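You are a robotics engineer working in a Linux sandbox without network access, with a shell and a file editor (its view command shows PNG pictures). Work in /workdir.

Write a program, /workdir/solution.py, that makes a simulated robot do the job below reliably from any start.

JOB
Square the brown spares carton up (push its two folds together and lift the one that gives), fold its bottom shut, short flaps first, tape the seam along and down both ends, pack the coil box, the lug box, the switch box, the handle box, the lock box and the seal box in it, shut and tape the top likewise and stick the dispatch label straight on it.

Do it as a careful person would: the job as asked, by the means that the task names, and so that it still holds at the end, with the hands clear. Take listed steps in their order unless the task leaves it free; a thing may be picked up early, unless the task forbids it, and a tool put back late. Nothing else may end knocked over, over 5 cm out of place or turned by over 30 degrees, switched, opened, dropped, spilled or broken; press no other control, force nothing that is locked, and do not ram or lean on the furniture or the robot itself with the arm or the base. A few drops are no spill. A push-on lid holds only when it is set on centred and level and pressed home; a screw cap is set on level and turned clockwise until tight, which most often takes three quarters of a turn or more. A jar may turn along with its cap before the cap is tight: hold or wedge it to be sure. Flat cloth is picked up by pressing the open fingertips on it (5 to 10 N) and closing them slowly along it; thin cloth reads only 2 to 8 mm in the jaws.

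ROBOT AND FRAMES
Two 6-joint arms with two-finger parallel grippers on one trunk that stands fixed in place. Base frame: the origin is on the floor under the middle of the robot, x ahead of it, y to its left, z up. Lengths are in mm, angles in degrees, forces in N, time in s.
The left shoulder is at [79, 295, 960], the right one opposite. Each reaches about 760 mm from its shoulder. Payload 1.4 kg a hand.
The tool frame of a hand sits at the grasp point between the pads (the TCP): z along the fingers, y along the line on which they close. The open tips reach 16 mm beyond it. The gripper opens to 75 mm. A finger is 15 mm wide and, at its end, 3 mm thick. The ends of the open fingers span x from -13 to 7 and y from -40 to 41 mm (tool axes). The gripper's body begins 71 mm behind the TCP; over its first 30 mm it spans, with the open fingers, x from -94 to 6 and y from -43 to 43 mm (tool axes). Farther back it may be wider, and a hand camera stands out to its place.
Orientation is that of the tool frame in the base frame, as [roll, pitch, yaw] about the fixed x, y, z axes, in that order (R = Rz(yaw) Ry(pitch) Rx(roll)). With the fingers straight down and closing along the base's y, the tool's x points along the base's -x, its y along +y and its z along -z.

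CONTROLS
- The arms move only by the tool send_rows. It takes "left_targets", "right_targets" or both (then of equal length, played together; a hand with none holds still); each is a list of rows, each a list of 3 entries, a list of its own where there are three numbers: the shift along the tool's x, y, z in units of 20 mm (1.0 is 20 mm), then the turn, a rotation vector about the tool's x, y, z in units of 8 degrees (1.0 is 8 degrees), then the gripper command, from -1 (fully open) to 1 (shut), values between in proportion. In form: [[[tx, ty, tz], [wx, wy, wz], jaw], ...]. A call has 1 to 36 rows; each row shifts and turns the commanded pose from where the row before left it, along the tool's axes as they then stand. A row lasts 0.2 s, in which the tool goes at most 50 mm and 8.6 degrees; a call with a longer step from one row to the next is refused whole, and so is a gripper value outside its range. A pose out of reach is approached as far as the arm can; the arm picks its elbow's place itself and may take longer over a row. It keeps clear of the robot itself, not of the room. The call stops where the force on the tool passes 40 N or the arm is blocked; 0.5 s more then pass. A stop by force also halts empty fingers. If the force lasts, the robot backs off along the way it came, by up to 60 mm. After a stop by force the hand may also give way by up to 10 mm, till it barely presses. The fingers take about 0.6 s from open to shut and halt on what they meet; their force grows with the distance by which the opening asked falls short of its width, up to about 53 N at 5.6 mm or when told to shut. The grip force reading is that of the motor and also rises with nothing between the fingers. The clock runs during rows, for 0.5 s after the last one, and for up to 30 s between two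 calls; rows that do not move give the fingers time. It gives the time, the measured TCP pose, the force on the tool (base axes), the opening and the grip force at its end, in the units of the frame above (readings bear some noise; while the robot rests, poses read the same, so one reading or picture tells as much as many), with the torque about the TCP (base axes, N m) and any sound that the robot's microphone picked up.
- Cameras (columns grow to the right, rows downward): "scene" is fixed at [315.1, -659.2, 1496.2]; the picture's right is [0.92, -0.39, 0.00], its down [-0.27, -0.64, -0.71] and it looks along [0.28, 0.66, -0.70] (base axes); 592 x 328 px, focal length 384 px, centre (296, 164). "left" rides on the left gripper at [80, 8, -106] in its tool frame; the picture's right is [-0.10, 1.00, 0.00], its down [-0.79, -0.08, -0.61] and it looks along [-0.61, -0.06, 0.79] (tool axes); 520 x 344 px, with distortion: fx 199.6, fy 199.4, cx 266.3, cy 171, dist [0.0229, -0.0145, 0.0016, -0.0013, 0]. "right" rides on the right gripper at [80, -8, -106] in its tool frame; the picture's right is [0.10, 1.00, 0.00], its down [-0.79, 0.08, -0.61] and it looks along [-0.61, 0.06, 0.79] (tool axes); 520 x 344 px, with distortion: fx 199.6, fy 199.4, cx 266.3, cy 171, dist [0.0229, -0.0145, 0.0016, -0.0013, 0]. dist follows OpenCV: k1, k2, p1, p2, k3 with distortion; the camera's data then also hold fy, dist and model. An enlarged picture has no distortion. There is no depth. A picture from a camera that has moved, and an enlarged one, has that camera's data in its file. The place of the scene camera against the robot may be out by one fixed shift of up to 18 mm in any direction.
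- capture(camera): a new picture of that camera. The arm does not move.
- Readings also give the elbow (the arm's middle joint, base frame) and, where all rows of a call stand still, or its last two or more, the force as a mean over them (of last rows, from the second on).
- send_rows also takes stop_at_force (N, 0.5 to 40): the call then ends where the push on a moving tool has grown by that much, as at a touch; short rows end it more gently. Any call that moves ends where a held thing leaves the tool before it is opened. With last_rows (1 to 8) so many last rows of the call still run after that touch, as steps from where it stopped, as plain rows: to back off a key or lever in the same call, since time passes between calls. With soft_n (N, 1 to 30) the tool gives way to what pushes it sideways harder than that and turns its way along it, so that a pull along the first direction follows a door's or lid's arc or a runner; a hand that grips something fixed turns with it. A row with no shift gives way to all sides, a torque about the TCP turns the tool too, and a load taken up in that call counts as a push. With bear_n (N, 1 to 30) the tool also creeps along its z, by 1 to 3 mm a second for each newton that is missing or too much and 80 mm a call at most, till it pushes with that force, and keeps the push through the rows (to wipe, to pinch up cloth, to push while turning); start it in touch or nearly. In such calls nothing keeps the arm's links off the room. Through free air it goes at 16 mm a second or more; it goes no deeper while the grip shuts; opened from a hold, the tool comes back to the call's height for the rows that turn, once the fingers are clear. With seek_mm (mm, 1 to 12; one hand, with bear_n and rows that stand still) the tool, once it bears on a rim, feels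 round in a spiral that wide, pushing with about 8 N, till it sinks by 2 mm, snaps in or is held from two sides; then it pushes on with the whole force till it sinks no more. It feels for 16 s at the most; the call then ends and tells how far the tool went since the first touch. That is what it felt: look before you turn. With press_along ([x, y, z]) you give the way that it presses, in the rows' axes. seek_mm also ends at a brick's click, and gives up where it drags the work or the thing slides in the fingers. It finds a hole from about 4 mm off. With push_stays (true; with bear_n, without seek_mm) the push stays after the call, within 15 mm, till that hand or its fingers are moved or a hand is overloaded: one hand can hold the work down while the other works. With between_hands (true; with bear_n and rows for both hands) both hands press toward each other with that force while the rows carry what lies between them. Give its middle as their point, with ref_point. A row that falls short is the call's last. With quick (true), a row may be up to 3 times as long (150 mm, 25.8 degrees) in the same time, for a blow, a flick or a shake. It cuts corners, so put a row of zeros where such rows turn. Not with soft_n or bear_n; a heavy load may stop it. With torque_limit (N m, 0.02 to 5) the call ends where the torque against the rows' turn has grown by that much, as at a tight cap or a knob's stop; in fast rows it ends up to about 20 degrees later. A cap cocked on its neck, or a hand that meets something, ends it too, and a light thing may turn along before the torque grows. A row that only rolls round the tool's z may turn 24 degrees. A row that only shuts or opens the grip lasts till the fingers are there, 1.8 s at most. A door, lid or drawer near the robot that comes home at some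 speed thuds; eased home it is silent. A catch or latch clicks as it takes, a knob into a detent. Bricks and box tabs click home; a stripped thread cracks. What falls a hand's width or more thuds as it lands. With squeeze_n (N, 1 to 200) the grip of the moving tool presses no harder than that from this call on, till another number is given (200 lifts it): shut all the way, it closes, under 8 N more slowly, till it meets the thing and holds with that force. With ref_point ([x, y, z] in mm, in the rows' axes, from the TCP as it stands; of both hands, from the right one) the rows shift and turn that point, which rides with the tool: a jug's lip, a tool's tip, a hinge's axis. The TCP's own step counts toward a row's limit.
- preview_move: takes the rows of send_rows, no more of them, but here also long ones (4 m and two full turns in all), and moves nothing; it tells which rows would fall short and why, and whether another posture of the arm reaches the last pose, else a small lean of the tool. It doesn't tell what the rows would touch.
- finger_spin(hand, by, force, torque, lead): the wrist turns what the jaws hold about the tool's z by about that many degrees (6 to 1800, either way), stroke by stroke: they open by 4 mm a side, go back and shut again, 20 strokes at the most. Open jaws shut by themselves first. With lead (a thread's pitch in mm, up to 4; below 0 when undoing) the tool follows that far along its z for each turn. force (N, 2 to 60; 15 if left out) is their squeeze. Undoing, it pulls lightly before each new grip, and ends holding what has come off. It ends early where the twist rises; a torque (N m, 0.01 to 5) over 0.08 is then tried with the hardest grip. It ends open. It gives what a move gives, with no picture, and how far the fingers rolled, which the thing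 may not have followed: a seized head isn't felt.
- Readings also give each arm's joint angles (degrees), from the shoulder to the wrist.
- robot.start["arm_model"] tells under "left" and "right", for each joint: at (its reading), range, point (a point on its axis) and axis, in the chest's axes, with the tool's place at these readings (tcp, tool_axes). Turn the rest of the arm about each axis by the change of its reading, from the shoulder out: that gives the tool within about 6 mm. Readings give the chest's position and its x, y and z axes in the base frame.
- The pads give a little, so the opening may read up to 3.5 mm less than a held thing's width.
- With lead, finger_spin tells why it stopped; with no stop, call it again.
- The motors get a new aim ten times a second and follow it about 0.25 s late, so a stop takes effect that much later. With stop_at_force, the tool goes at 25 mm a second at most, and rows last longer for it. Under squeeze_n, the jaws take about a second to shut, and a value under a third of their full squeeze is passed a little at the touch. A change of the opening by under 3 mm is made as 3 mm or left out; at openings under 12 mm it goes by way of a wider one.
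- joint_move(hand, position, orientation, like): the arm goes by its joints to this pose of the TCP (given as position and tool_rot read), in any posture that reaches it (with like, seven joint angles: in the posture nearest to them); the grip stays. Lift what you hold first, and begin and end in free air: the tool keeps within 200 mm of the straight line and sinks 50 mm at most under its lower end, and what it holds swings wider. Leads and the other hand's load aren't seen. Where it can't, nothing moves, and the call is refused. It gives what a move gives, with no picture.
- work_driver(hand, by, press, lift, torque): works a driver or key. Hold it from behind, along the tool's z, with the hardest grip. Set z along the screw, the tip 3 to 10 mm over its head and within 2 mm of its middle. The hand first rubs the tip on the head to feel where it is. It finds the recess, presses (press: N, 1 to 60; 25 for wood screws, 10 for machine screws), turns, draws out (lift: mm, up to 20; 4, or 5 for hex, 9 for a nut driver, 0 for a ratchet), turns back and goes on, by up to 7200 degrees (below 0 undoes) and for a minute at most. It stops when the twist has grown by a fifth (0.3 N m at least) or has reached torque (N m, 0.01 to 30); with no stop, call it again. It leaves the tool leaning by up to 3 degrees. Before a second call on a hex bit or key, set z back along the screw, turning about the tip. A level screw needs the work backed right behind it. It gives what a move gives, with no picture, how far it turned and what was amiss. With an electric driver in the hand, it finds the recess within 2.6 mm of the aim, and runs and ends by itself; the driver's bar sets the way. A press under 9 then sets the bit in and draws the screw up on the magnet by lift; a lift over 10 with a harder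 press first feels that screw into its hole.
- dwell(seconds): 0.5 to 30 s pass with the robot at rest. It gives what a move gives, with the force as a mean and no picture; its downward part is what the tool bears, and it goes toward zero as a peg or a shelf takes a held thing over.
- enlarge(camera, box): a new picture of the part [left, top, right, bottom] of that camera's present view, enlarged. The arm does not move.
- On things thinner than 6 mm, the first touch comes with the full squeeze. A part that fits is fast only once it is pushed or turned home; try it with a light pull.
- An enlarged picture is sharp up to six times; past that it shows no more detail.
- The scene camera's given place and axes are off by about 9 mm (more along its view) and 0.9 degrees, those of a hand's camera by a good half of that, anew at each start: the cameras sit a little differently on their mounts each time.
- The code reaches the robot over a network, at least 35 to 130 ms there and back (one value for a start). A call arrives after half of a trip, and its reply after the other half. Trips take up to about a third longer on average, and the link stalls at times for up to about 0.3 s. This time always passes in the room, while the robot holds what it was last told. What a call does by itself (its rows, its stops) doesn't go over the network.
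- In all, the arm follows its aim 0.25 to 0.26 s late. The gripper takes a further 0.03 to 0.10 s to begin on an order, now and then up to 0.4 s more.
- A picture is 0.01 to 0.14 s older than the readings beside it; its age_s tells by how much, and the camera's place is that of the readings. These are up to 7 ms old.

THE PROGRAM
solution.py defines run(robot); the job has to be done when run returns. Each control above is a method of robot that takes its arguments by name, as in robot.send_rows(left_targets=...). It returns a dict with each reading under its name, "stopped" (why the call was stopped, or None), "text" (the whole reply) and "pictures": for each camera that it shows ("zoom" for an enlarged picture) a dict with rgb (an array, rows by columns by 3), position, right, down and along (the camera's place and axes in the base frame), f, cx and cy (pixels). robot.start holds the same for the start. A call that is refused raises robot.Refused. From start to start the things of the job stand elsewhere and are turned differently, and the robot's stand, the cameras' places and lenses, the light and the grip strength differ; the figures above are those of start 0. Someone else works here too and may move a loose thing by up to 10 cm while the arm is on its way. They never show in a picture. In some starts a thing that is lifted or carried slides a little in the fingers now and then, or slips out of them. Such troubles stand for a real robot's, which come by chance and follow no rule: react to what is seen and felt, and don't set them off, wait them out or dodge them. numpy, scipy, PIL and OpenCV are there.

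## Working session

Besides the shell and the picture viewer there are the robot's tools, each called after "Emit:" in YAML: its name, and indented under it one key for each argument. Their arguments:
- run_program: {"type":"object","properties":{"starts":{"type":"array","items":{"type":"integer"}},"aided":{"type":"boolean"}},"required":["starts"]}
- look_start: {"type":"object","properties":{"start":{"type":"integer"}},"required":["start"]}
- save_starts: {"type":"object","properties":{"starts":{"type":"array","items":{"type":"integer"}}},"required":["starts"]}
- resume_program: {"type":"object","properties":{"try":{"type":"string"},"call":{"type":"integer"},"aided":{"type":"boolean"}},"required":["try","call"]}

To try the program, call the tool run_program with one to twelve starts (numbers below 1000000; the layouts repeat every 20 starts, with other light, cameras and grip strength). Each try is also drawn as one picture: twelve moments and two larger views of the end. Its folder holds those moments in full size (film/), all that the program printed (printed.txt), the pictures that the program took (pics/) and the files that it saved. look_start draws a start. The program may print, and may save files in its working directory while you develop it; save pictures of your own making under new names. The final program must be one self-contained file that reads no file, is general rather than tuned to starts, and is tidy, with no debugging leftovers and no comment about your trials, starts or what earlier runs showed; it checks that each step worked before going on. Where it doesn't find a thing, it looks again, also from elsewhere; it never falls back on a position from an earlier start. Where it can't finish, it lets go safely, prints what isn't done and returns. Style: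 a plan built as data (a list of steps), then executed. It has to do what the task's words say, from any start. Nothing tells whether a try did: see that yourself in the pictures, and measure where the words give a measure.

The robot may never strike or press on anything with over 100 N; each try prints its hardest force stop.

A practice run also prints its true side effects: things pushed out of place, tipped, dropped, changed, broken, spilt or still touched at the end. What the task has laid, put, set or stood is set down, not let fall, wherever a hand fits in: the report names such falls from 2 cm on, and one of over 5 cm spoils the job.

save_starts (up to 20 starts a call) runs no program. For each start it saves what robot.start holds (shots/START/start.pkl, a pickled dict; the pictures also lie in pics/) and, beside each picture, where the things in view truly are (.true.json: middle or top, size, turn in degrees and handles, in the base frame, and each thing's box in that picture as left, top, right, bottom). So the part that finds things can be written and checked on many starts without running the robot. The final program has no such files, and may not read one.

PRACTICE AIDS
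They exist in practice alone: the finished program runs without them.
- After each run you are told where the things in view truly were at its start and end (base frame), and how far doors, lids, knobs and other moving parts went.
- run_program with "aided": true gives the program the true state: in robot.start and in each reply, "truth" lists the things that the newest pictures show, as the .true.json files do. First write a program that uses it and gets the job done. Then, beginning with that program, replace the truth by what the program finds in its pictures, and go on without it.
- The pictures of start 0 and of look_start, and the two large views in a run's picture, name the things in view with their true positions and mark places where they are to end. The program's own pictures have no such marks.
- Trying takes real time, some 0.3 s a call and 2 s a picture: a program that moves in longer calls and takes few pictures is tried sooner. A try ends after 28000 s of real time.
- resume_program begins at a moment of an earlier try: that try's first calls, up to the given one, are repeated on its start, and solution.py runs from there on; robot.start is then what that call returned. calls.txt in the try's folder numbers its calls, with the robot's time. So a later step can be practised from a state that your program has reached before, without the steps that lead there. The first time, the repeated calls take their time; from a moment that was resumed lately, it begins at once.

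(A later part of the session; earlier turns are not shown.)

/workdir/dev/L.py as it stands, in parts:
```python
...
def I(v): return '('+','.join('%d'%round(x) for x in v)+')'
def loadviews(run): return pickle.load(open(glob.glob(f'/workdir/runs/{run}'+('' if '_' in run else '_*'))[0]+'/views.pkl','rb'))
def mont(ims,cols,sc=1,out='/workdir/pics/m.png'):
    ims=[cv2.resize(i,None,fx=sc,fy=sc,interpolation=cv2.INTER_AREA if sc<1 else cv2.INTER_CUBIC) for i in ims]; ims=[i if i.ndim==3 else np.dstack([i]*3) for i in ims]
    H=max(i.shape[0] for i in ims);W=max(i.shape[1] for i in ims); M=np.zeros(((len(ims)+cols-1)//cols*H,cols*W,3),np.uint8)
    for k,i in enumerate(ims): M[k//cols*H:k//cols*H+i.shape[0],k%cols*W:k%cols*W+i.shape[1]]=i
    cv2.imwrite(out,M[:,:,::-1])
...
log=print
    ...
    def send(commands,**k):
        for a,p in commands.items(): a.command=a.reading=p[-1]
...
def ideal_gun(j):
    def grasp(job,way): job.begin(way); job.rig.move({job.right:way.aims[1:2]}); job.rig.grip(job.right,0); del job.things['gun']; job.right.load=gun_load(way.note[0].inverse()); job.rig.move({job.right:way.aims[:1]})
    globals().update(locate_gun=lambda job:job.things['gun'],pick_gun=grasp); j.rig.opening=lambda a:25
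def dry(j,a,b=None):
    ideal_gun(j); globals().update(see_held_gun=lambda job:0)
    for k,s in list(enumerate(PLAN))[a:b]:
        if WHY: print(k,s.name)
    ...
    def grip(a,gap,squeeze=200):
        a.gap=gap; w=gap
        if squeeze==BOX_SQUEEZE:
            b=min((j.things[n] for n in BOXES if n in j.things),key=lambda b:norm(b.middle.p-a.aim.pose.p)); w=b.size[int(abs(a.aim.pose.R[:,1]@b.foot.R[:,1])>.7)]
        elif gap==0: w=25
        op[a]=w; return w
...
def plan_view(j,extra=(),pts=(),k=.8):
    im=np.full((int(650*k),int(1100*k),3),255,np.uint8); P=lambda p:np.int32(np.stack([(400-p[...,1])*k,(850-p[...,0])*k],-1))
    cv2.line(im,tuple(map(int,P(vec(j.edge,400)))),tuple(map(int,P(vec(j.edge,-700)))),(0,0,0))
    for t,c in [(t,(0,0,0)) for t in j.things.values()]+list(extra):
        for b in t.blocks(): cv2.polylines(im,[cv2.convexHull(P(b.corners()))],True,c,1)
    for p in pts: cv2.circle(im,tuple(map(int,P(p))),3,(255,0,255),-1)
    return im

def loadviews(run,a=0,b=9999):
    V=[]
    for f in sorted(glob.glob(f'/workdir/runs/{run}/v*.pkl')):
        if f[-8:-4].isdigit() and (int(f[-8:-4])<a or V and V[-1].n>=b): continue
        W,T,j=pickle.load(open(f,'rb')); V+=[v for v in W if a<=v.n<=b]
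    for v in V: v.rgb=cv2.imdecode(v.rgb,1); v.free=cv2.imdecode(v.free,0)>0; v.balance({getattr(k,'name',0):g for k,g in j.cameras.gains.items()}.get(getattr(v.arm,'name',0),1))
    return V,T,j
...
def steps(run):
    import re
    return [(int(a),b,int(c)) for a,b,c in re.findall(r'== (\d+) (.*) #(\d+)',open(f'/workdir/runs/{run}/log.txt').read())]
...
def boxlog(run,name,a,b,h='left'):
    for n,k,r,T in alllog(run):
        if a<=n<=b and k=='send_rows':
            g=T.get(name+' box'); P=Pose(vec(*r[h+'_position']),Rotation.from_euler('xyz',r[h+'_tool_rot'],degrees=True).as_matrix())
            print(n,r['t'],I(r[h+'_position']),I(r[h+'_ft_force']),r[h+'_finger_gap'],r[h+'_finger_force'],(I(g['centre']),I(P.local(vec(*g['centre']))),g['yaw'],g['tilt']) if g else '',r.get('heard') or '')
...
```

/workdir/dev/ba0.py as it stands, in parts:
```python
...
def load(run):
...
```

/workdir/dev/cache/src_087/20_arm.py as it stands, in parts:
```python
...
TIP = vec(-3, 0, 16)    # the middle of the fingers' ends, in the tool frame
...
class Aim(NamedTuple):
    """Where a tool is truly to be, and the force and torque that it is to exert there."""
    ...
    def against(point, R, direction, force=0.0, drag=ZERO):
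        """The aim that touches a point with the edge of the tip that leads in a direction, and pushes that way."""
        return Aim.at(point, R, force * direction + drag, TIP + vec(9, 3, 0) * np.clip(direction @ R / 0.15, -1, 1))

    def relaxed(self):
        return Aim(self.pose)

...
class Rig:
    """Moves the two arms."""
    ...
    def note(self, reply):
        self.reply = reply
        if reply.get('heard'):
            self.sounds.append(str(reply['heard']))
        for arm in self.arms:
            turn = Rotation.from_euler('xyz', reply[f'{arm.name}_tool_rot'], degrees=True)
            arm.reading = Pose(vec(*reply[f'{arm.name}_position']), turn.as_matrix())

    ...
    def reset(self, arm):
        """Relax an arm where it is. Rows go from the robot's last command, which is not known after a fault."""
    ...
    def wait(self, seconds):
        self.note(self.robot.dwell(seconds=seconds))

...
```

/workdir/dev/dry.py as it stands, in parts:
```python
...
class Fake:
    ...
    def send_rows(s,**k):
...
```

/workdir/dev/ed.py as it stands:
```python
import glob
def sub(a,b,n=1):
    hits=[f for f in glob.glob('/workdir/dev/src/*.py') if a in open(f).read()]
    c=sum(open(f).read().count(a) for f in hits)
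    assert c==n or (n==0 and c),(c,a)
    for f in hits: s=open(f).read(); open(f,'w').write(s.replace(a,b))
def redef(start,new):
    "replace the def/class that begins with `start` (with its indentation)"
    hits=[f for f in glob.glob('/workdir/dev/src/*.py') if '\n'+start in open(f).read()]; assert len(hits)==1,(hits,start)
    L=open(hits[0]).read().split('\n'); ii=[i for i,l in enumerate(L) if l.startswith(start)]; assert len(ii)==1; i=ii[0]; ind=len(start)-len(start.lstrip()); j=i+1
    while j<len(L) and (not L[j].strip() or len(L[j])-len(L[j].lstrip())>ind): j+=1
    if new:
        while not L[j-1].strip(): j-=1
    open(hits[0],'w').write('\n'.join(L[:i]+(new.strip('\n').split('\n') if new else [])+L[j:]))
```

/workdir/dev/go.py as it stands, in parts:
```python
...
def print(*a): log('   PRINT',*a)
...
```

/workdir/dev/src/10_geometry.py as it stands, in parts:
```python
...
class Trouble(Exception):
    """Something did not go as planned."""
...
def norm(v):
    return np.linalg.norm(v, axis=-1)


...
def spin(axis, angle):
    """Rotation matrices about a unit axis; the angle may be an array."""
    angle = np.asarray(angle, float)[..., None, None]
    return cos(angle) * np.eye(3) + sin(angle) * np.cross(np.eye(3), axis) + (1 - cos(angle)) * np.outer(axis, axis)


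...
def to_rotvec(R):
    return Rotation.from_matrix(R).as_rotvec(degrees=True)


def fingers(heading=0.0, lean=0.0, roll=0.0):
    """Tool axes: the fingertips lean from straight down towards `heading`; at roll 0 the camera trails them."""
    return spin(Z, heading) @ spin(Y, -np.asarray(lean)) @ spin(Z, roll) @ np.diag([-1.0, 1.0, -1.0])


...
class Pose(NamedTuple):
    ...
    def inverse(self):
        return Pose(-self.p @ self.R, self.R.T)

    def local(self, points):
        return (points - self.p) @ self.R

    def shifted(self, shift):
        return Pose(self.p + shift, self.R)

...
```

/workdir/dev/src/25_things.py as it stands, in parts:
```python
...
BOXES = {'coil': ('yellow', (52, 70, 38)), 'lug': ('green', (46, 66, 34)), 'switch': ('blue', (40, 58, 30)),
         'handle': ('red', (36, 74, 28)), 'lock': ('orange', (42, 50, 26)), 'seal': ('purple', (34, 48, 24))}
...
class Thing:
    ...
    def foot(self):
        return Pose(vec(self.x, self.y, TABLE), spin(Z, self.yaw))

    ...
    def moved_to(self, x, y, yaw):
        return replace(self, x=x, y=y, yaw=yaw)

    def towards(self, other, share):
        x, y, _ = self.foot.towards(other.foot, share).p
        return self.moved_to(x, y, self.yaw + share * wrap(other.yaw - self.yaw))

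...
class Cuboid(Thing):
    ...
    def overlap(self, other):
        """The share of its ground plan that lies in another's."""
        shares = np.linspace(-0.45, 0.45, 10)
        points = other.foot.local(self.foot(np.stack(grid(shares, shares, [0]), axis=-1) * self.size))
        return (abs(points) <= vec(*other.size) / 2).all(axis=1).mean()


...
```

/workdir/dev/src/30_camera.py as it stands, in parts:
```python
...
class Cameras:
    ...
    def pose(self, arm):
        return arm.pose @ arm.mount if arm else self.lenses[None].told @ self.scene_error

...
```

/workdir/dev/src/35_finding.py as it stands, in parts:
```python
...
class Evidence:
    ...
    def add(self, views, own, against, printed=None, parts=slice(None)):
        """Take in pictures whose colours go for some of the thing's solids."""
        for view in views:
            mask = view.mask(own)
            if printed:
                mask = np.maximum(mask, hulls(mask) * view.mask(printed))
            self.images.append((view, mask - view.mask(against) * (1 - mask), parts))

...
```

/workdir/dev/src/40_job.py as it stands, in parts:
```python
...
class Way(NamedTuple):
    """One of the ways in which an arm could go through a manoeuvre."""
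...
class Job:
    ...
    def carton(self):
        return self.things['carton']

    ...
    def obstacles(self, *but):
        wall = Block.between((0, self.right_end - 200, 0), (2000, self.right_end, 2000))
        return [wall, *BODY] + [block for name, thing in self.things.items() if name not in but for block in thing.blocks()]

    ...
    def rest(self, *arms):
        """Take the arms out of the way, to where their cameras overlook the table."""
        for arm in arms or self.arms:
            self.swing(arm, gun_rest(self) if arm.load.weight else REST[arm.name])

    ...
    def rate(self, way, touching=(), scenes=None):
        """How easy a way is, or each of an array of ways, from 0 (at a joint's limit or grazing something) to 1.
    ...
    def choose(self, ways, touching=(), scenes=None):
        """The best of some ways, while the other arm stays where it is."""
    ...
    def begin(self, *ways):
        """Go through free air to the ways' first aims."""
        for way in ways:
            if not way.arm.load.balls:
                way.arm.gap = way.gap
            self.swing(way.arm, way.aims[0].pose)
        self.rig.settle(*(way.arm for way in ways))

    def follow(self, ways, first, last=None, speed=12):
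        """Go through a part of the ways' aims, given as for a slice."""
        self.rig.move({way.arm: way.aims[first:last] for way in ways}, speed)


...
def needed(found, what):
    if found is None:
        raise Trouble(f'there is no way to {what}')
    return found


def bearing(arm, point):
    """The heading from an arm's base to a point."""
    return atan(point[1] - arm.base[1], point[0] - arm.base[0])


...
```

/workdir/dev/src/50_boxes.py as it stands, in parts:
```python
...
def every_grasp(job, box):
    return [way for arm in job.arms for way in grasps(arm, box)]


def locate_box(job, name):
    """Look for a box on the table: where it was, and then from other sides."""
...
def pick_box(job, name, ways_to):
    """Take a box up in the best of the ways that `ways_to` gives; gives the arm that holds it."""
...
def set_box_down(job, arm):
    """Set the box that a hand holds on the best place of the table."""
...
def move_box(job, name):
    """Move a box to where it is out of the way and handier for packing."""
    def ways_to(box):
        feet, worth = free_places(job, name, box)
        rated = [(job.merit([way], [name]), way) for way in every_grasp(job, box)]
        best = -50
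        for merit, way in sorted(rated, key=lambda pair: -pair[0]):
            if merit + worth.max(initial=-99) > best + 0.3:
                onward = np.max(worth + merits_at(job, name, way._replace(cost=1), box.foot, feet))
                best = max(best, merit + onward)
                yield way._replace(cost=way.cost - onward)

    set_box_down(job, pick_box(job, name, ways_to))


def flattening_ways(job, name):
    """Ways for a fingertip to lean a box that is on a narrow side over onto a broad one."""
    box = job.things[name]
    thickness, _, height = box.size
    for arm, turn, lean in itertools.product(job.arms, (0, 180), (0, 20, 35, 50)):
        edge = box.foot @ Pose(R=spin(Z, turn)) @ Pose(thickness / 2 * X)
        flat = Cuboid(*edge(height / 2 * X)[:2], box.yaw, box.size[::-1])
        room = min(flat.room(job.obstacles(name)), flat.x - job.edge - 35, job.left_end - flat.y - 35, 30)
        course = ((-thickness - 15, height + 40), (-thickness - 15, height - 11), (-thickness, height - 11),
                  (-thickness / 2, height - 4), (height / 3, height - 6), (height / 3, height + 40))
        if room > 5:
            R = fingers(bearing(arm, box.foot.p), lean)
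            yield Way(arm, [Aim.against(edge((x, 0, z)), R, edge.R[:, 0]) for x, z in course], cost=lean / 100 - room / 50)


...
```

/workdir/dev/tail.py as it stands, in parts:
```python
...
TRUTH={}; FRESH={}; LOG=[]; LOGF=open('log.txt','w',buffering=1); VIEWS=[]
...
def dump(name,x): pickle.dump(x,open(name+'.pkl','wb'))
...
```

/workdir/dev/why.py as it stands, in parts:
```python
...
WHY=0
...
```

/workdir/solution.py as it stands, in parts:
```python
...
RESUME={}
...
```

```bash
cd /workdir/dev; grep -rl "let fall" /workdir/runs/*/printed.txt /workdir/runs/*/calls.txt 2>/dev/null | head; grep -h "EXC act.*left the tool" /workdir/runs/0[789]*/log.txt | sed 's/.*#[0-9]* //' | grep "pack\|make_room" | sort | uniq -c | sort -rn; grep -A4 "EXC act.*left the tool.*'pack', 'put_box'" /workdir/runs/0[6789]*/log.txt | grep "EXC\|==" | sed 's/Trouble(.*) #/#/' | cut -c15-130; cat > y1.py <<'E'
exec(open('L.py').read())
boxlog('098_start94','lug',655,668)
V,T,j=loadviews('098_start94',675,700)
for n,t in j.things.items(): print(n,I((t.x,t.y,t.yaw)),getattr(t,'size',''))
print(j.edge,j.left_end)
mont([V[0].rgb,V[1].rgb,plan_view(j,k=.6)],3,.8)
E
python3 y1.py
```

```text
      9 ['pack', 'put_box', 'begin', 'swing', 'swing', 'send']
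      9 ['pack', 'move_box', 'pick_box', 'move', 'send']
      9 ['make_room', 'move_box', 'pick_box', 'move', 'send']
      7 ['pack', 'pick_box', 'move', 'send']
      4 ['pack', 'move_box', 'set_box_down', 'put_box', 'begin', 'swing', 'swing', 'send']
      4 ['make_room', 'move_box', 'set_box_down', 'put_box', 'begin', 'swing', 'swing', 'send']
      2 ['make_room', 'move_box', 'set_box_down', 'put_box', 'begin', 'settle', 'move', 'send']
      1 ['pack', 'move_box', 'set_box_down', 'put_box', 'move', 'send']
081_start34/log.txt:   EXC act #598 ['pack', 'put_box', 'begin', 'swing', 'swing', 'send']
081_start47/log.txt:   EXC act #729 ['pack', 'put_box', 'begin', 'swing', 'swing', 'send']
081_start58/log.txt:   EXC act #684 ['pack', 'put_box', 'begin', 'swing', 'swing', 'send']
085_start50/log.txt:   EXC act #741 ['pack', 'put_box', 'begin', 'swing', 'swing', 'send']
092_start120/log.txt:   EXC act #746 ['pack', 'put_box', 'begin', 'swing', 'swing', 'send']
095_start82/log.txt:   EXC act #948 ['pack', 'put_box', 'begin', 'swing', 'swing', 'send']
097_start84/log.txt:   EXC act #979 ['pack', 'put_box', 'begin', 'swing', 'swing', 'send']
097_start89/log.txt:   EXC act #727 ['pack', 'put_box', 'begin', 'swing', 'swing', 'send']
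097_start89/log.txt:   EXC act #963 ['pack', 'put_box', 'begin', 'swing', 'swing', 'send']
655 1236.9 (404,292,808) (0,0,0) 67.4 0.0 ('(405,297,757)', '(-5,3,51)', 179.0, 0) 
656 1237.8 (403,293,808) (0,0,0) 67.4 0.0 ('(405,297,757)', '(-5,2,51)', 179.0, 0) 
657 1239.0 (402,292,780) (0,0,0) 67.4 0.0 ('(405,297,757)', '(-5,-1,23)', 179.0, 0) 
659 1242.0 (403,293,779) (0,0,1) 45.4 13.6 ('(405,297,757)', '(-4,0,22)', 179.0, 0) 
660 1243.5 (398,294,841) (0,-1,-2) 45.4 14.3 ('(400,298,818)', '(-5,0,23)', 179.0, 2) 
661 1246.4 (412,178,847) (2,0,1) 27.9 0.1 ('(417,241,773)', '(-50,44,72)', 156.0, 31) 
664 1250.3 (410,178,912) (0,0,0) 0.0 34.4 ('(417,241,773)', '(-51,45,136)', 156.0, 31) 
665 1253.4 (303,212,1087) (1,-1,0) 0.0 34.2 ('(417,241,773)', '(101,67,312)', 156.0, 31) 
666 1254.5 (303,212,1087) (1,0,0) 0.0 33.4 ('(417,241,773)', '(101,67,312)', 156.0, 31) 
carton (406,-141,-90) 
card (745,-430,0) 
feeder (673,0,-98) (np.float64(120.0), np.float64(118.0), np.float64(75.0))
label (650,2,-98) (np.float64(76.0), np.float64(114.0), np.float64(1.0))
switch (573,202,7) (40, 58, 30)
handle (383,208,47) (36, 74, 28)
lock (473,225,-139) (42, 50, 26)
seal (348,148,-40) (34, 48, 24)
gun (463,-567,39) 
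lug (414,244,-21) (46, 66, 34)
304.0 344.0
```

View /workdir/pics/m.png

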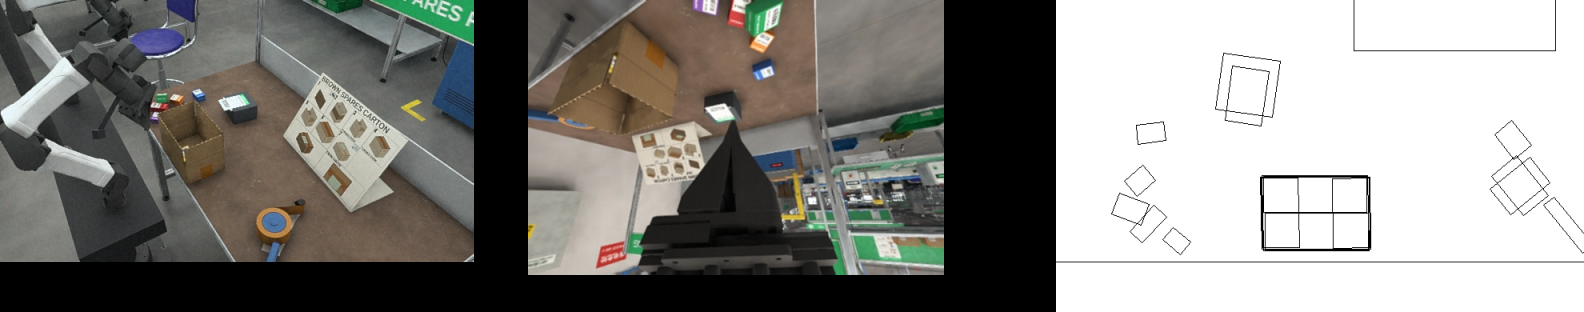

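```bash
cd /workdir/dev; sed -n 14,75p src/25_things.py; sed -n '/^def box_evidence/,/^def [a-eg-z]/p' src/35_finding.py
```

```text
@dataclass(frozen=True)
class Thing:
    """Something that stands on the table."""
    x: float = 0.0
    y: float = 0.0
    yaw: float = 0.0

    @property
    def foot(self):
        return Pose(vec(self.x, self.y, TABLE), spin(Z, self.yaw))

    def blocks(self):
        raise NotImplementedError

    def solids(self):
        """Convex sets of points that together give its silhouette."""
        return [block.corners() for block in self.blocks()]

    def room(self, blocks):
        """How far it is from some blocks."""
        shares = np.stack(grid(*[np.linspace(-1, 1, 7)] * 3), axis=-1)
        points = np.concatenate([own.pose(own.half * shares) for own in self.blocks()])
        return min(block.distance(points).min() for block in blocks)

    def moved_to(self, x, y, yaw):
        return replace(self, x=x, y=y, yaw=yaw)

    def towards(self, other, share):
        x, y, _ = self.foot.towards(other.foot, share).p
        return self.moved_to(x, y, self.yaw + share * wrap(other.yaw - self.yaw))

    def is_near(self, other, length, angle):
        return bool((self.foot.distance(other.foot) < (length, angle)).all())


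@dataclass(frozen=True)
class Cuboid(Thing):
    size: tuple = ()
    raised: float = 0.0

    @property
    def middle(self):
        return self.foot.shifted((self.raised + self.size[2] / 2) * Z)

    def blocks(self):
        return [Block(self.middle, vec(*self.size) / 2)]

    def overlap(self, other):
        """The share of its ground plan that lies in another's."""
        shares = np.linspace(-0.45, 0.45, 10)
        points = other.foot.local(self.foot(np.stack(grid(shares, shares, [0]), axis=-1) * self.size))
        return (abs(points) <= vec(*other.size) / 2).all(axis=1).mean()


@dataclass(frozen=True)
class Card(Thing):
    """The instruction card, by the middle of its lower edge."""

    def blocks(self):
        return [Block.between((0, -210, 0), (6, 210, 328), self.foot @ Pose(R=spin(Y, 36)))]


def box_evidence(views, name, raised=0.0):
    return Evidence(views, BOXES[name][0], 'shade' if raised else 'table', printed='pale dark')


def find_box(views, name, region, raised=0.0, screen=None, shape=None):
    """A box that lies in a region of the map, on whichever side but more likely in a given shape; None if none is seen."""
    colour, size = BOXES[name]
    chart = smoothed(colour_map(views, colour, raised + size[2] / 2, screen) * region, 14)
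    evidence = box_evidence(views, name, raised)
    shapes = [tuple(size[axis] for axis in order) for order in ((0, 1, 2), (2, 1, 0), (2, 0, 1))]
    while chart.max() > 0.06:
        (x, y, _), fits = peak(chart), []
        for each in shapes:
            rough = [evidence.fit([Cuboid(x, y, yaw, each, raised)], rounds=2, x=6, y=6, yaw=14) for yaw in range(-90, 90, 45)]
            fits.append(evidence.fit(rough, rounds=3, x=2, y=2, yaw=4))
        box = max(fits, key=lambda fit: evidence.score(fit) * (1 + 0.12 * (fit.size == shape)))
        if evidence.support(box) > 0.6 and region.flat[remoteness(box).argmin()]:
            return box
        chart *= remoteness(Thing(x, y)) > 60
    return None
```

```bash
cd /workdir/dev; cat > y_.py <<'E'
from ed import *
sub('''    set_box_down(job, pick_box(job, name, ways_to))


def flattening_ways(job, name):''','''    if any(job.rate(way, [name]) > 0 for way in every_grasp(job, job.things[name])):
        set_box_down(job, pick_box(job, name, ways_to))
    else:
        push_box(job, needed(job.choose(nudging_ways(job, name), [name], []), f'get at the {name} box'))
        locate_box(job, name)


def room_around(job, name, box):
    """How far a box would be from everything else and from the table's edges."""
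    return min(box.room(job.obstacles(name)), box.x - job.edge - 35, job.left_end - box.y - 35)


def push_box(job, way):
    job.begin(way)
    job.follow([way], 1, speed=6)
    job.rest(way.arm)


def nudging_ways(job, name):
    """Ways for a fingertip behind a box, or else on it, to move it into the open. It may be leaning on another one."""
    box = job.things[name]
    props = [other for key, other in job.things.items() if key in BOXES.keys() - {name} and box.overlap(other)]
    top, side = box.foot(box.size[2] * Z), box.foot(max([box.size[2] - 13] + [prop.size[2] + 10 for prop in props]) * Z)
    for heading, length in itertools.product(range(0, 360, 30), (50, 90)):
        ahead = spin(Z, box.yaw + heading) @ X
        goal = box.moved_to(*(box.foot.p + length * ahead)[:2], box.yaw)
        room, behind = room_around(job, name, goal), side - abs(ahead @ box.foot.R) @ box.size / 2 * ahead
        if room < 12 or room_around(job, name, box.towards(goal, 0.5)) <= 0:
            continue
        for arm, lean, (start, force) in itertools.product(job.arms, (0, 20, 40, 60), ((behind, 0), (top, 4))):
            R = fingers(bearing(arm, top), lean)
            touch = Aim.against(start - 15 * ahead * (not force), R, -Z, force)
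            end = Aim.against(start + length * ahead, R, -Z, force, 0.7 * force * ahead)
            aims = [touch.relaxed().shifted(55 * Z), touch, end, end.relaxed(), end.relaxed().shifted(55 * Z)]
            yield Way(arm, aims, cost=force / 5 + lean / 150 - min(room, 50) / 50 + norm(goal.foot.p - arm.base) / 200)


def flattening_ways(job, name):''')
sub("room = min(flat.room(job.obstacles(name)), flat.x - job.edge - 35, job.left_end - flat.y - 35, 30)","room = min(room_around(job, name, flat), 30)")
sub('''            return
        job.begin(way)
        job.follow([way], 1, speed=6)
        job.rest(way.arm)
''','''            return
        push_box(job, way)
''')
E
python3 y_.py; cat > y1.py <<'E'
exec(open('L.py').read())
V,T,j=loadviews('098_start94',675,700)
def t():
    b=j.things['lug']; t0=time.time(); g=any(j.rate(way, ['lug']) > 0 for way in every_grasp(j, b))
    w=None if g else j.choose(nudging_ways(j,'lug'),['lug'],[])
    return 'G' if g else '-' if not w else ('t' if w.aims[1].force.any() else 's')
print(t()); w=j.choose(nudging_ways(j,'lug'),['lug'],[]); print([I(a.pose(TIP)) for a in w.aims]); WHY=0
b=j.things['lug']; c=j.carton
for x,y,yaw in [(0,105,90),(0,115,0),(60,105,90),(-140,0,0),(-150,0,90),(-140,50,0),(140,0,0),(150,30,90),(-150,-30,30),(0,125,90)]:
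    j.things['lug']=b.moved_to(*c.foot((x,y,0))[:2],c.yaw+yaw); print((x,y,yaw),t(),end=' ')
f=j.things['feeder']
for x,y,yaw in [(0,-85,90),(85,0,0),(-85,0,0),(0,-95,0)]:
    j.things['lug']=b.moved_to(*f.foot((x,y,0))[:2],f.yaw+yaw); print('f',(x,y,yaw),t(),end=' ')
E
python3 y1.py; ls /workdir/runs/098_start94/state*
```

```text
   way l  cost1.75 margin(31,41,45,45,34) q4 handle=10 table=88 own() sep=420
s
   way l  cost1.75 margin(31,41,45,45,34) q4 handle=10 table=88 own() sep=420
['(423,190,833)', '(423,190,778)', '(412,254,778)', '(412,254,778)', '(412,254,833)']
   NO WAY l  cost2.51 margin(-6,-6,-6,-6,-6) q3 carton=-20 table=57 own() sep=241
   NO WAY r  cost1.85 margin(17,27,-6,-6,-6) q3 carton=-18 table=68 own() sep=315
(0, 105, 90) -    NO WAY l  cost3.03 margin(-6,-6,-6,-6,-6) q3 carton=-20 table=57 own() sep=267
   NO WAY r  cost3.09 margin(44,53,48,48,41) q4 carton=-10 table=87 own() sep=325
(0, 115, 0) -    NO WAY l  cost4.05 margin(51,52,3,3,-4) q3 carton=-18 table=9 own() sep=257
   NO WAY r  cost2.07 margin(15,25,18,18,5) q4 carton=-19 table=71 own() sep=330
(60, 105, 90) - (-140, 0, 0) t (-150, 0, 90) G (-140, 50, 0) t    NO WAY l  cost3.33 margin(64,59,4,4,3) q3 carton=-29 table=-4 own() sep=128
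   NO WAY r  cost1.81 margin(5,5,24,24,24) q3 carton=-11 table=-4 own() sep=379
(140, 0, 0) - (150, 30, 90) G (-150, -30, 30) t    NO WAY l  cost3.03 margin(1,13,30,30,25) q3 carton=-22 table=48 own() sep=231
   NO WAY r  cost2.87 margin(41,49,18,18,2) q3 carton=-12 table=87 own() sep=327
(0, 125, 90) - f (0, -85, 90) t    NO WAY l  cost4.04 margin(30,31,9,9,6) q3 carton=-16 table=9 own() sep=335
   NO WAY r  cost2.76 margin(5,15,13,13,2) q3 feeder=-30 table=48 own() sep=299
f (85, 0, 0) - f (-85, 0, 0) t f (0, -95, 0) G /workdir/runs/098_start94/state134.pkl
/workdir/runs/098_start94/state177.pkl
/workdir/runs/098_start94/state181.pkl
/workdir/runs/098_start94/state194.pkl
/workdir/runs/098_start94/state210.pkl
/workdir/runs/098_start94/state227.pkl
/workdir/runs/098_start94/state244.pkl
/workdir/runs/098_start94/state263.pkl
/workdir/runs/098_start94/state289.pkl
/workdir/runs/098_start94/state327.pkl
/workdir/runs/098_start94/state357.pkl
/workdir/runs/098_start94/state38.pkl
/workdir/runs/098_start94/state387.pkl
/workdir/runs/098_start94/state413.pkl
/workdir/runs/098_start94/state438.pkl
/workdir/runs/098_start94/state522.pkl
/workdir/runs/098_start94/state541.pkl
/workdir/runs/098_start94/state560.pkl
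/workdir/runs/098_start94/state577.pkl
/workdir/runs/098_start94/state645.pkl
```

```bash
cd /workdir/dev; ls /workdir/runs/098_start94/v0[67]*; cat tail.py; cat b.py
```

```text
/workdir/runs/098_start94/v0645.pkl
/workdir/runs/098_start94/v0675.pkl
/workdir/runs/098_start94/v0690.pkl
/workdir/runs/098_start94/v0722.pkl
/workdir/runs/098_start94/v0739.pkl
/workdir/runs/098_start94/v0756.pkl
/workdir/runs/098_start94/v0771.pkl
/workdir/runs/098_start94/v0786.pkl
# ---- dev harness
import resource,sys,types,pickle,base64,zlib,time,traceback
np.set_printoptions(precision=1,suppress=True,linewidth=170)
def I(v): return '('+','.join('%d'%round(x) for x in v)+')'
_m=types.ModuleType('L'); _m.__dict__.update(globals()); sys.modules['L']=_m
Rig.__getstate__=lambda s:{k:v for k,v in s.__dict__.items() if k not in('robot','reply')}
TRUTH={}; FRESH={}; LOG=[]; LOGF=open('log.txt','w',buffering=1); VIEWS=[]
_print=print
def log(*a): _print(*a,file=LOGF)
class Spy:
    def __init__(s,r,n): s.r=r; s.start=r.start; s.Refused=r.Refused; s.n=n; s.t=0; s.see(r.start)
    def see(s,r):
        T={t['name'].replace('brown spares ','').replace('carton ',''):t for t in r.get('truth',[])}; TRUTH.update(T); FRESH.update(T); return T
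    def __getattr__(s,k):
        def f(**kw):
            s.n+=1; r=getattr(s.r,k)(**kw)
            if k in('send_rows','dwell','joint_move'): FRESH.clear()
            T=s.see(r); s.t=r.get('t',s.t)
            ex={a:v for a,v in r.items() if not a.startswith(('left_','right_','chest')) and a not in('text','t','truth','pictures','arm_model') and 'joints allow' not in a and 'stopped in' not in a and 'so far' not in a and v is not None}
            if ex and ex.get('heard')!='rip' and k in('send_rows','dwell'): log('  !!',s.n,s.t,str(ex)[:200])
            LOG.append((s.n,k,{a:v for a,v in r.items() if a not in('text','pictures','truth')},T)); return r
        return f
def st():
    T=FRESH
    return ' '.join('%s=%d'%(''.join(w[0] for w in k.split()[:2]),t['now']) for k,t in sorted(T.items()) if 'now' in t and k!='back wall' and abs(t['now'])>=1 and not(k=='right wall' and 'left wall' in T))+(' c%s %d %d'%(I(T['carton']['centre']),T['carton']['yaw'],T['carton']['tilt']) if 'carton' in T else '')
def show(rig,tag=''):
    log(tag,'#%d'%rig.robot.n,*['%s%s e%s F%s g%d'%(a.name[0],I(a.pose.p),I(a.pose.p-a.aim.pose.p),I(rig.reply[a.name+'_ft_force']),rig.opening(a)) for a in rig.arms],st())
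_take=Cameras.take
def _spy_take(s,*a,**k):
    v=_take(s,*a,**k); v.n=s.rig.robot.n; VIEWS.append(v); return v
Cameras.take=_spy_take
def checkpoint(job,tag=''):
    job.rig.wait(.5); n=job.rig.robot.n; pickle.dump((job,TRUTH),open(f'state{n}.pkl','wb')); log('CHECKPOINT',n,tag,'MB',resource.getrusage(0).ru_maxrss>>10,'t',job.rig.robot.t); flush(job)
def dump(name,x): pickle.dump(x,open(name+'.pkl','wb'))
def run(robot):
    global RESUME,STOP,FROM
    if RESUME:
        RESUME=RESUME[min(RESUME,key=lambda t:abs(t-robot.start['t']))]
        if len(RESUME)>2: STOP=RESUME[2]
        if len(RESUME)>3: FROM=RESUME[3]
    robot=Spy(robot,RESUME[0] if RESUME else 0)
    if RESUME:
        job,T=pickle.loads(zlib.decompress(base64.b64decode(RESUME[1]))); TRUTH.update({**T,**TRUTH}); job.rig.robot=robot; job.rig.note(robot.start)
    else: job=Job(robot)
    try: experiment(job)
    except Exception as e: log(traceback.format_exc()); _print('EXC',repr(e)[:200])
    flush(job)
def flush(job):
    for v in VIEWS: v.rgb=cv2.imencode('.jpg',v.rgb,[cv2.IMWRITE_JPEG_QUALITY,93,cv2.IMWRITE_JPEG_SAMPLING_FACTOR,cv2.IMWRITE_JPEG_SAMPLING_FACTOR_444])[1]; v.free=cv2.imencode('.png',np.uint8(v.free))[1]; v.hsv=None
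    n=job.rig.robot.n
    if VIEWS: dump('v%04d'%n,(VIEWS,TRUTH,job))
    if LOG: dump('l%04d'%n,LOG)
    VIEWS.clear(); LOG.clear()
def report(job):
    c=job.carton; t=TRUTH['carton']
    if not hasattr(job,'G'):
        tc=vec(*t['centre'])+75*spin(Z,t['yaw'])@X; job.G=c.foot@Carton(tc[0],tc[1],t['yaw']).foot.inverse()
        log('   edge',job.edge,job.left_end,job.right_end,'gauge',I(c.foot.p-tc),*[a.offset for a in job.arms])
    log('   seen',I((c.x,c.y,c.yaw)),'corner %d'%c.corner,'lying'*c.lying,I((c.front,c.right,c.back,c.left)),'| true',st())
    bad=[(n,I(job.G(TRUTH[n+' box']['centre'])-job.things[n].middle.p)) for n in BOXES if n in job.things and n+' box' in TRUTH and norm(job.G(TRUTH[n+' box']['centre'])-job.things[n].middle.p)>11]
    if bad: log('   boxes off',bad)
    if 'gun' in job.things and 'blue tape gun' in FRESH:
        t=FRESH['blue tape gun']; g=job.things['gun']; e=job.G(t['centre'])-g.middle((-37.5,-9.5,0))
        if norm(e)>7 or abs(g.yaw-t['yaw'])>3: log('   gun off',I(e),g.yaw,t['yaw'])
def _traced(f):
    def g(s,*a,**k):
        try: return f(s,*a,**k)
        finally:
            if VERBOSE: show(s,'    '+f.__name__)
    return g
VERBOSE=0
Rig.move=_traced(Rig.move)
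_wait=Rig.wait
def _w(s,t):
    _wait(s,t)
    if t>3: show(s,'    wait')
Rig.wait=_w
_report=report
def report(job):
    _report(job)
    if job.packed and 'inside' in TRUTH:
        t=TRUTH['inside']; F=Pose(vec(*t['top']),spin(Z,job.carton.yaw+wrap(t['yaw']-job.carton.yaw,180)))
        log('   carton err',I((job.carton.foot.p-job.G(F.p))[:2]),'in:',*['%s%s%d%s/%s'%(n[:2],I(F.local(vec(*b['centre']))-BOXES[n][1][2]/2*Z),wrap(b['yaw']-t['yaw']-90,180),' T%d'%b['tilt'] if b['tilt']>3 else '',I(job.packed[n].foot.p[:2])) for n in BOXES if n in job.packed for b in [TRUTH[n+' box']]])

_reset=Rig.reset
def _rs(s,arm):
    p=arm.reading.p; F=s.reply[arm.name+'_ft_force']; t=s.robot.t; n=len(LOG); _reset(s,arm)
    log('   reset',arm.name,'refused'*(n==len(LOG)),'dt %.1f'%(s.robot.t-t),'moved',I(arm.reading.p-p),'F',I(F),I(s.reply[arm.name+'_ft_force']),s.reply['stopped'] or '')
Rig.reset=_rs
_checkpoint=checkpoint
def checkpoint(job,tag=''):
    _checkpoint(job,tag)
    if max(norm(a.pose.p-a.aim.pose.p) for a in job.arms)>13: show(job.rig,'   hands off')
Rig.losses=0
Job.last_turn=0
Job.strokes=0
"b.py EXP [RUN:CALL[:STOP[:FROM]]]... : build a dev solution.py"
import sys,glob,base64,zlib
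extra=''.join(a+'\n' for a in sys.argv if '=' in a); sys.argv=[a for a in sys.argv if '=' not in a]
src=''.join(open(f).read() for f in sorted(glob.glob('/workdir/dev/src/*.py')))
if sys.argv[1]=='final': out=''.join(l for l in src.splitlines(True) if not l.lstrip().startswith('log(')).rstrip()+'\n'
else:
    res={}
    import re
    for spec in sys.argv[2:]:   # RUN:CALL[:STOP[:FROM]]
        run,n,*more=spec.split(':'); d='/workdir/runs/'+run
        t=float(re.search(rf'CHECKPOINT {n} .*t (\S+)',open(d+'/log.txt').read())[1])
        res[t]=(int(n),base64.b64encode(zlib.compress(open(f'{d}/state{n}.pkl','rb').read())),*map(int,more))
    out="__name__='L';"+src+f'RESUME={res!r}\n'+open('/workdir/dev/tail.py').read()+open('/workdir/dev/why.py').read()+open(f'/workdir/dev/{sys.argv[1]}.py').read()+extra
compile(out,'s','exec'); open('/workdir/solution.py','w').write(out)
import subprocess
r=subprocess.run([sys.executable,'-c','''
import runpy,pickle,os
os.chdir('/tmp')
class R:
    start=pickle.load(open('/workdir/shots/0/start.pkl','rb')); Refused=KeyError
    def __getattr__(s,k):
        def f(**kw): print('smoke ok',k,flush=True); os._exit(0)
        return f
runpy.run_path('/workdir/solution.py')['run'](R()); print(open('log.txt').read()[-600:])
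'''],capture_output=True,text=True); print((r.stdout+r.stderr)[-700:].strip())
```

```bash
cd /workdir/dev; cat go.py; grep CHECKPOINT /workdir/runs/098_start94/log.txt | tail -2; sed -n '672,678p' /workdir/runs/098_start94/calls.txt | cut -c1-100; grep -B3 -A8 "!!.*passed its limit" /workdir/runs/098_start98/log.txt | cut -c1-200
```

```text
STOP=99
FROM=None
TRIES=9
def print(*a): log('   PRINT',*a)
def _logged(f,tag):
    def g(job,*a):
        t=time.process_time()
        if tag=='act': flush(job); log('==',job.step,PLAN[job.step].name,'AGAIN %d'%job.attempt if job.attempt else '','#%d'%job.rig.robot.n)
        try: r=f(job,*a)
        except Exception as e: log('   EXC',tag,repr(e)[:150],'#%d'%job.rig.robot.n,[f.name for f in traceback.extract_tb(e.__traceback__) if len(f.name)>1]); raise
        if tag=='done' and 'carton' in job.things: report(job)
        if tag=='done' and not r: log('   NOT OK')
        return r
    return g
def experiment(job):
    job.step=getattr(job,'step',0) if FROM is None else FROM; t0=time.time()
    while job.step<min(STOP,len(PLAN)):
        s=PLAN[job.step]
        if not perform(job,s._replace(act=_logged(s.act,'act'),done=_logged(s.done,'done'),tries=min(TRIES,s.tries))): _print('FAILED',job.step,s.name); log('FAILED'); return
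        job.step+=1
        if job.step in DROPS: drop(job)
        checkpoint(job)
    log('FINISHED real %d s'%(time.time()-t0))
DROPS=()
def drop(job):
    rng=np.random.default_rng(job.rig.robot.n); rig=job.rig; a=job.right
    def bad(commands,**k):
        P=commands[a]; k=rng.choice([i for i,p in enumerate(P) if -440<p.p[1]<-320]); rows=[]
        for i,pose in enumerate(P[:k+2]):
            step,a.command=a.command.inverse()@pose,pose
            rows.append([(step.p/20).tolist(),(to_rotvec(step.R)/8).tolist(),1 if i<k else -1])
        rig.note(rig.robot.send_rows(right_targets=rows+[[[0,0,0],[0,0,0],-1]]*3)); rig.reset(a); rig.wait(1); log('   !! DROPPED',I(a.reading.p))
    try:
        way=job.choose(rolling_ways(job,STRETCHES[rng.choice(['right end','right half'])]),['carton']); out=rng.random()<.5
        if not out: job.begin(way)
        rig.send=bad
        try: job.swing(a,way.aims[0].pose) if out else job.rest(a)
        finally: del rig.send
        rig.grip(a,0); recover(job)
    except Exception as e: log('   EXC drop',repr(e))
_lg=locate_gun
def locate_gun(job):
    g=_lg(job); t=TRUTH['blue tape gun']; log('   gun',I((g.x,g.y,g.yaw,g.roll,g.rise)),'err',I(job.G(t['centre'])-g.middle((-37.5,-9.5,0))),'#%d'%job.rig.robot.n); return g
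CHECKPOINT 577  MB 246 t 1146.8
CHECKPOINT 645  MB 246 t 1225.7
672 1259.1 s capture
673 1260.7 s send_rows
674 1260.9 s capture
675 1264.1 s send_rows
676 1264.3 s capture
677 1264.5 s capture
678 1264.7 s capture
   seen (455,-212,-93) corner 53 lying (0,0,0,0) | true lw=53 c(457,-168,742) -94 0
CHECKPOINT 162  MB 263 t 267.9
== 5 square the carton up  #162
  !! 171 289.8 {'stopped': 'stopped in row 9 (right hand): the force on the tool passed its limit at 40 N (the readings are from after the stop); the commanded pose is now the measured one'}
   reset left  dt 0.7 moved (0,0,0) F (0,0,0) (0,0,0) 
   reset right  dt 0.8 moved (-1,0,1) F (0,0,1) (-1,-2,0) 
   EXC act Trouble('stopped in row 9 (right hand): the force on the tool passed its limit at 40 N (the readings are from after the stop); the commanded pose is n #173 ['overbend', 'follow', 'move', 's
   PRINT Trouble: stopped in row 9 (right hand): the force on the tool passed its limit at 40 N (the readings are from after the stop); the commanded pose is now the measured one
   seen (456,-190,-92) corner 63 lying (0,0,0,0) | true lw=63 c(455,-158,742) -93 0
   NOT OK
== 5 square the carton up AGAIN 1 #179
    wait #191 l(284,213,1079) e(1,-2,-2) F(0,0,1) g0 r(456,-186,849) e(-3,-38,33) F(-1,-5,14) g0 rw=135 c(455,-156,742) -93 0
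```

```bash
cd /workdir/dev; cat >> go.py <<'E'
BOXDROPS=0
_put=put_box; _dropped=set()
def put_box(job,way,tolerance=np.inf):
    rig=job.rig; a=way.arm; rng=np.random.default_rng(rig.robot.n)
    if not BOXDROPS or job.step in _dropped or RESUME[0]==675: return _put(job,way,tolerance)
    def bad(commands,**k):
        if a not in commands: return Rig.send(rig,commands,**k)
        del rig.send; P=commands[a][:30]
        over=[i for i,p in enumerate(P) if any(norm((p.p-t.foot.p)[:2])<45 for n,t in job.things.items() if n in BOXES)]
        if not over and tolerance>99: return rig.send(commands,**k)
        outside=[i for i,p in enumerate(P) if (abs(job.carton.foot.local(p.p)[:2])>(115,80)).any()]
        k=rng.choice(over or outside); rows=[]; _dropped.add(job.step)
        for i,pose in enumerate(P[:k+1]):
            step,a.command=a.command.inverse()@pose,pose
            rows.append([(step.p/20).tolist(),(to_rotvec(step.R)/8).tolist(),1 if i<k else -1])
        rig.note(rig.robot.send_rows(**{a.name+'_targets':rows+[[[0,0,0],[0,0,0],-1]]*3})); rig.reset(a); rig.wait(1); t=TRUTH[a.load.box.name+' box']
        log('   !! DROPPED',a.name,I(a.reading.p),'over'*bool(over),I(t['centre']),t['tilt']); rig.grip(a,0); rig.losses+=1; raise Trouble('dropped')
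    rig.send=bad
    try: return _put(job,way,tolerance)
    finally: rig.__dict__.pop('send',None)
E
cat > y1.py <<'E'
exec(open('L.py').read())
d='/workdir/runs/098_start94'
W,T,j=pickle.load(open(d+'/v0675.pkl','rb'))
import __main__
for c in (Job,Rig,Arm,Cameras,View,Pose,Aim,Load,Carton,Card,Cuboid,Gun,HeldGun,Block): c.__module__='L'
pickle.dump((j,T),open(d+'/state675.pkl','wb')); open(d+'/log.txt','a').write('CHECKPOINT 675  MB 1 t 1264.1\n')
print(*['098_start%d:%d'%(s,[c for a,b,c in steps('098_start%d'%s) if a==19][0]) for s in (92,93,95,96,97,98,99,100,110)])
E
A=$(python3 y1.py); echo $A; python3 b.py go 098_start94:675 $A STOP=26 BOXDROPS=1; grep -c __main__ /workdir/runs/098_start94/state675.pkl
```

```text
098_start92:392 098_start93:441 098_start95:467 098_start96:469 098_start97:577 098_start98:487 098_start99:453 098_start100:401 098_start110:463
smoke ok enlarge
0
```

```bash
ls -ld --time-style=full-iso /workdir/runs/09[346]* /workdir/runs/08[679]*| awk '{print $7,$9}'
```

```text
02:01:12.960603146 /workdir/runs/086_start56
02:28:40.600542026 /workdir/runs/087_start56
03:57:36.668344082 /workdir/runs/089_start66
07:06:41.587923236 /workdir/runs/093_start66
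07:16:57.955900371 /workdir/runs/094_start66
```

Emit:
resume_program:
  try: "098_start94"
  call: 675
  aided: true

```text
start 94: the program ran to its end; ended at 1741 s after 359 calls; force stops 0; side effects: none; picture: runs/099_start94/film.png
truly, at the start (base frame, mm): coil box middle [500.0, 120.0, 759.0], turned 128.0 degrees; brown spares carton inside top [382.0, -296.0, 818.0], turned -61.0 degrees; lug box middle [437.0, -27.0, 757.0], turned 172.0 degrees; switch box middle [543.0, -96.0, 755.0], turned -101.0 degrees; handle box middle [387.0, 205.0, 754.0], turned -132.0 degrees; lock box middle [412.0, 78.0, 753.0], turned -88.0 degrees; seal box middle [340.0, 52.0, 752.0], turned -103.0 degrees; dispatch label middle [651.0, -3.0, 815.0], turned -99.0 degrees; brown spares carton left bottom flap middle [330.0, -284.0, 748.0], turned to 0.0 degrees (shut 90.0, open 0.0); brown spares carton front bottom flap middle [343.0, -317.0, 742.0], turned to 0.0 degrees (shut 90.0, open 0.0); brown spares carton left wall middle [404.0, -243.0, 748.0], turned to 2.0 degrees (shut 90.0, open 0.0); brown spares carton back bottom flap middle [416.0, -448.0, 751.0], turned to 0.0 degrees (shut 90.0, open 0.0); brown spares carton left top flap middle [479.0, -203.0, 748.0], turned to 0.0 degrees (shut 90.0, open 0.0); brown spares carton front top flap middle [499.0, -231.0, 742.0], turned to 0.0 degrees (shut 90.0, open 0.0); brown spares carton back wall middle [493.0, -406.0, 751.0], turned to 178.0 degrees (shut 90.0, open 0.0); brown spares carton back top flap middle [571.0, -363.0, 751.0], turned to 0.0 degrees (shut 90.0, open 0.0)
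truly, at the end (base frame, mm): brown spares carton middle [469.0, -66.0, 792.0], turned -91.0 degrees; coil box middle [361.0, -64.0, 763.0], turned 180.0 degrees; lug box middle [425.0, -68.0, 763.0], turned 180.0 degrees; switch box middle [360.0, 13.0, 762.0], turned -2.0 degrees; handle box middle [426.0, 7.0, 761.0], turned -1.0 degrees; lock box middle [360.0, -144.0, 760.0], turned -180.0 degrees; seal box middle [419.0, -145.0, 759.0], turned -2.0 degrees; dispatch label middle [651.0, -3.0, 815.0], turned -99.0 degrees; brown spares carton left top flap middle [393.0, 48.0, 877.0], turned to -1.4 degrees (shut 90.0, open 0.0); brown spares carton right top flap middle [390.0, -178.0, 877.0], turned to -1.5 degrees (shut 90.0, open 0.0); brown spares carton back top flap middle [315.0, -65.0, 881.0], turned to -0.1 degrees (shut 90.0, open 0.0); brown spares carton left wall middle [393.0, 47.0, 792.0], turned to 89.3 degrees (shut 90.0, open 0.0); brown spares carton front top flap middle [469.0, -66.0, 881.0], turned to 0.2 degrees (shut 90.0, open 0.0); brown spares carton right wall middle [390.0, -177.0, 792.0], turned to 89.3 degrees (shut 90.0, open 0.0); brown spares carton back wall middle [315.0, -65.0, 792.0], turned to 90.7 degrees (shut 90.0, open 0.0); brown spares carton left bottom flap middle [393.0, 8.0, 746.0], turned to 89.9 degrees (shut 90.0, open 0.0)
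truly, parts that move: brown spares carton left bottom flap turns from 90 (shut) to 0 (open) degrees: 0 at the start, 0 to 158.3 on the way, 89.9 at the end; brown spares carton front bottom flap turns from 90 (shut) to 0 (open) degrees: 0 at the start, -9.5 to 90.7 on the way, 90.2 at the end; brown spares carton left wall turns from 90 (shut) to 0 (open) degrees: 2 at the start, 2 to 135 on the way, 89.3 at the end; brown spares carton back bottom flap turns from 90 (shut) to 0 (open) degrees: 0 at the start, -9.7 to 90.6 on the way, 90.2 at the end; brown spares carton left top flap turns from 90 (shut) to 0 (open) degrees: 0 at the start, -2.8 to 0 on the way, -1.4 at the end; brown spares carton front top flap turns from 90 (shut) to 0 (open) degrees: 0 at the start, -3.6 to 4.9 on the way, 0.2 at the end; brown spares carton back wall turns from 90 (shut) to 0 (open) degrees: 178 at the start, 45 to 178 on the way, 90.7 at the end; brown spares carton back top flap turns from 90 (shut) to 0 (open) degrees: 0 at the start, -1.1 to 6.6 on the way, -0.1 at the end
```

```bash
cd /workdir/dev; N=20 ./sm 099*
```

```text
# 099_start94
== 25 pack the seal box  #951
  !! 979 1670.2 {'right hand out of reach, approached as far as the arm can': 'row 26 (row 26: joint 4 at its end (1 is at the shoulder); short by 5.0 mm and 0.0 degrees)'}
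   EXC act Trouble('right hand out of reach, approached as far as the arm can') #981 ['pack', 'move_box', 'set_box_down', 'rest', 'swing', 'swing', 'send']
   boxes off [('seal', '(-11,-4,0)')]
   seen (389,-64,-90) corner 91  (0,0,0,0) | true lt=-1 lw=89 c(469,-66,792) -91 90
   NOT OK
== 25 pack the seal box AGAIN 1 #994
FINISHED real 527 s
```

```bash
cd /workdir/dev; sed -i 's/ or RESUME\[0\]==675//; s/if not BOXDROPS or job.step in _dropped/if not BOXDROPS or job.step in _dropped/' go.py; grep -n "BOXDROPS" go.py; sed -n '/== 20/,/== 21/p' /workdir/runs/099_start94/log.txt | cut -c1-150; python3 b.py go BOXDROPS=1
```

```text
44:BOXDROPS=0
48:    if not BOXDROPS or job.step in _dropped: return _put(job,way,tolerance)
== 20 pack the lug box  #675
   seen (384,-143,-89) corner 91  (0,0,0,0) | true lw=89 c(461,-145,792) -90 90
   carton err (-1,0) in: co(0,-31,-4)0/(12,-30) lu(3,32,-2)0 T4/(1,32)
CHECKPOINT 752  MB 202 t 1360.5
== 21 pack the switch box  #752
smoke ok send_rows
```

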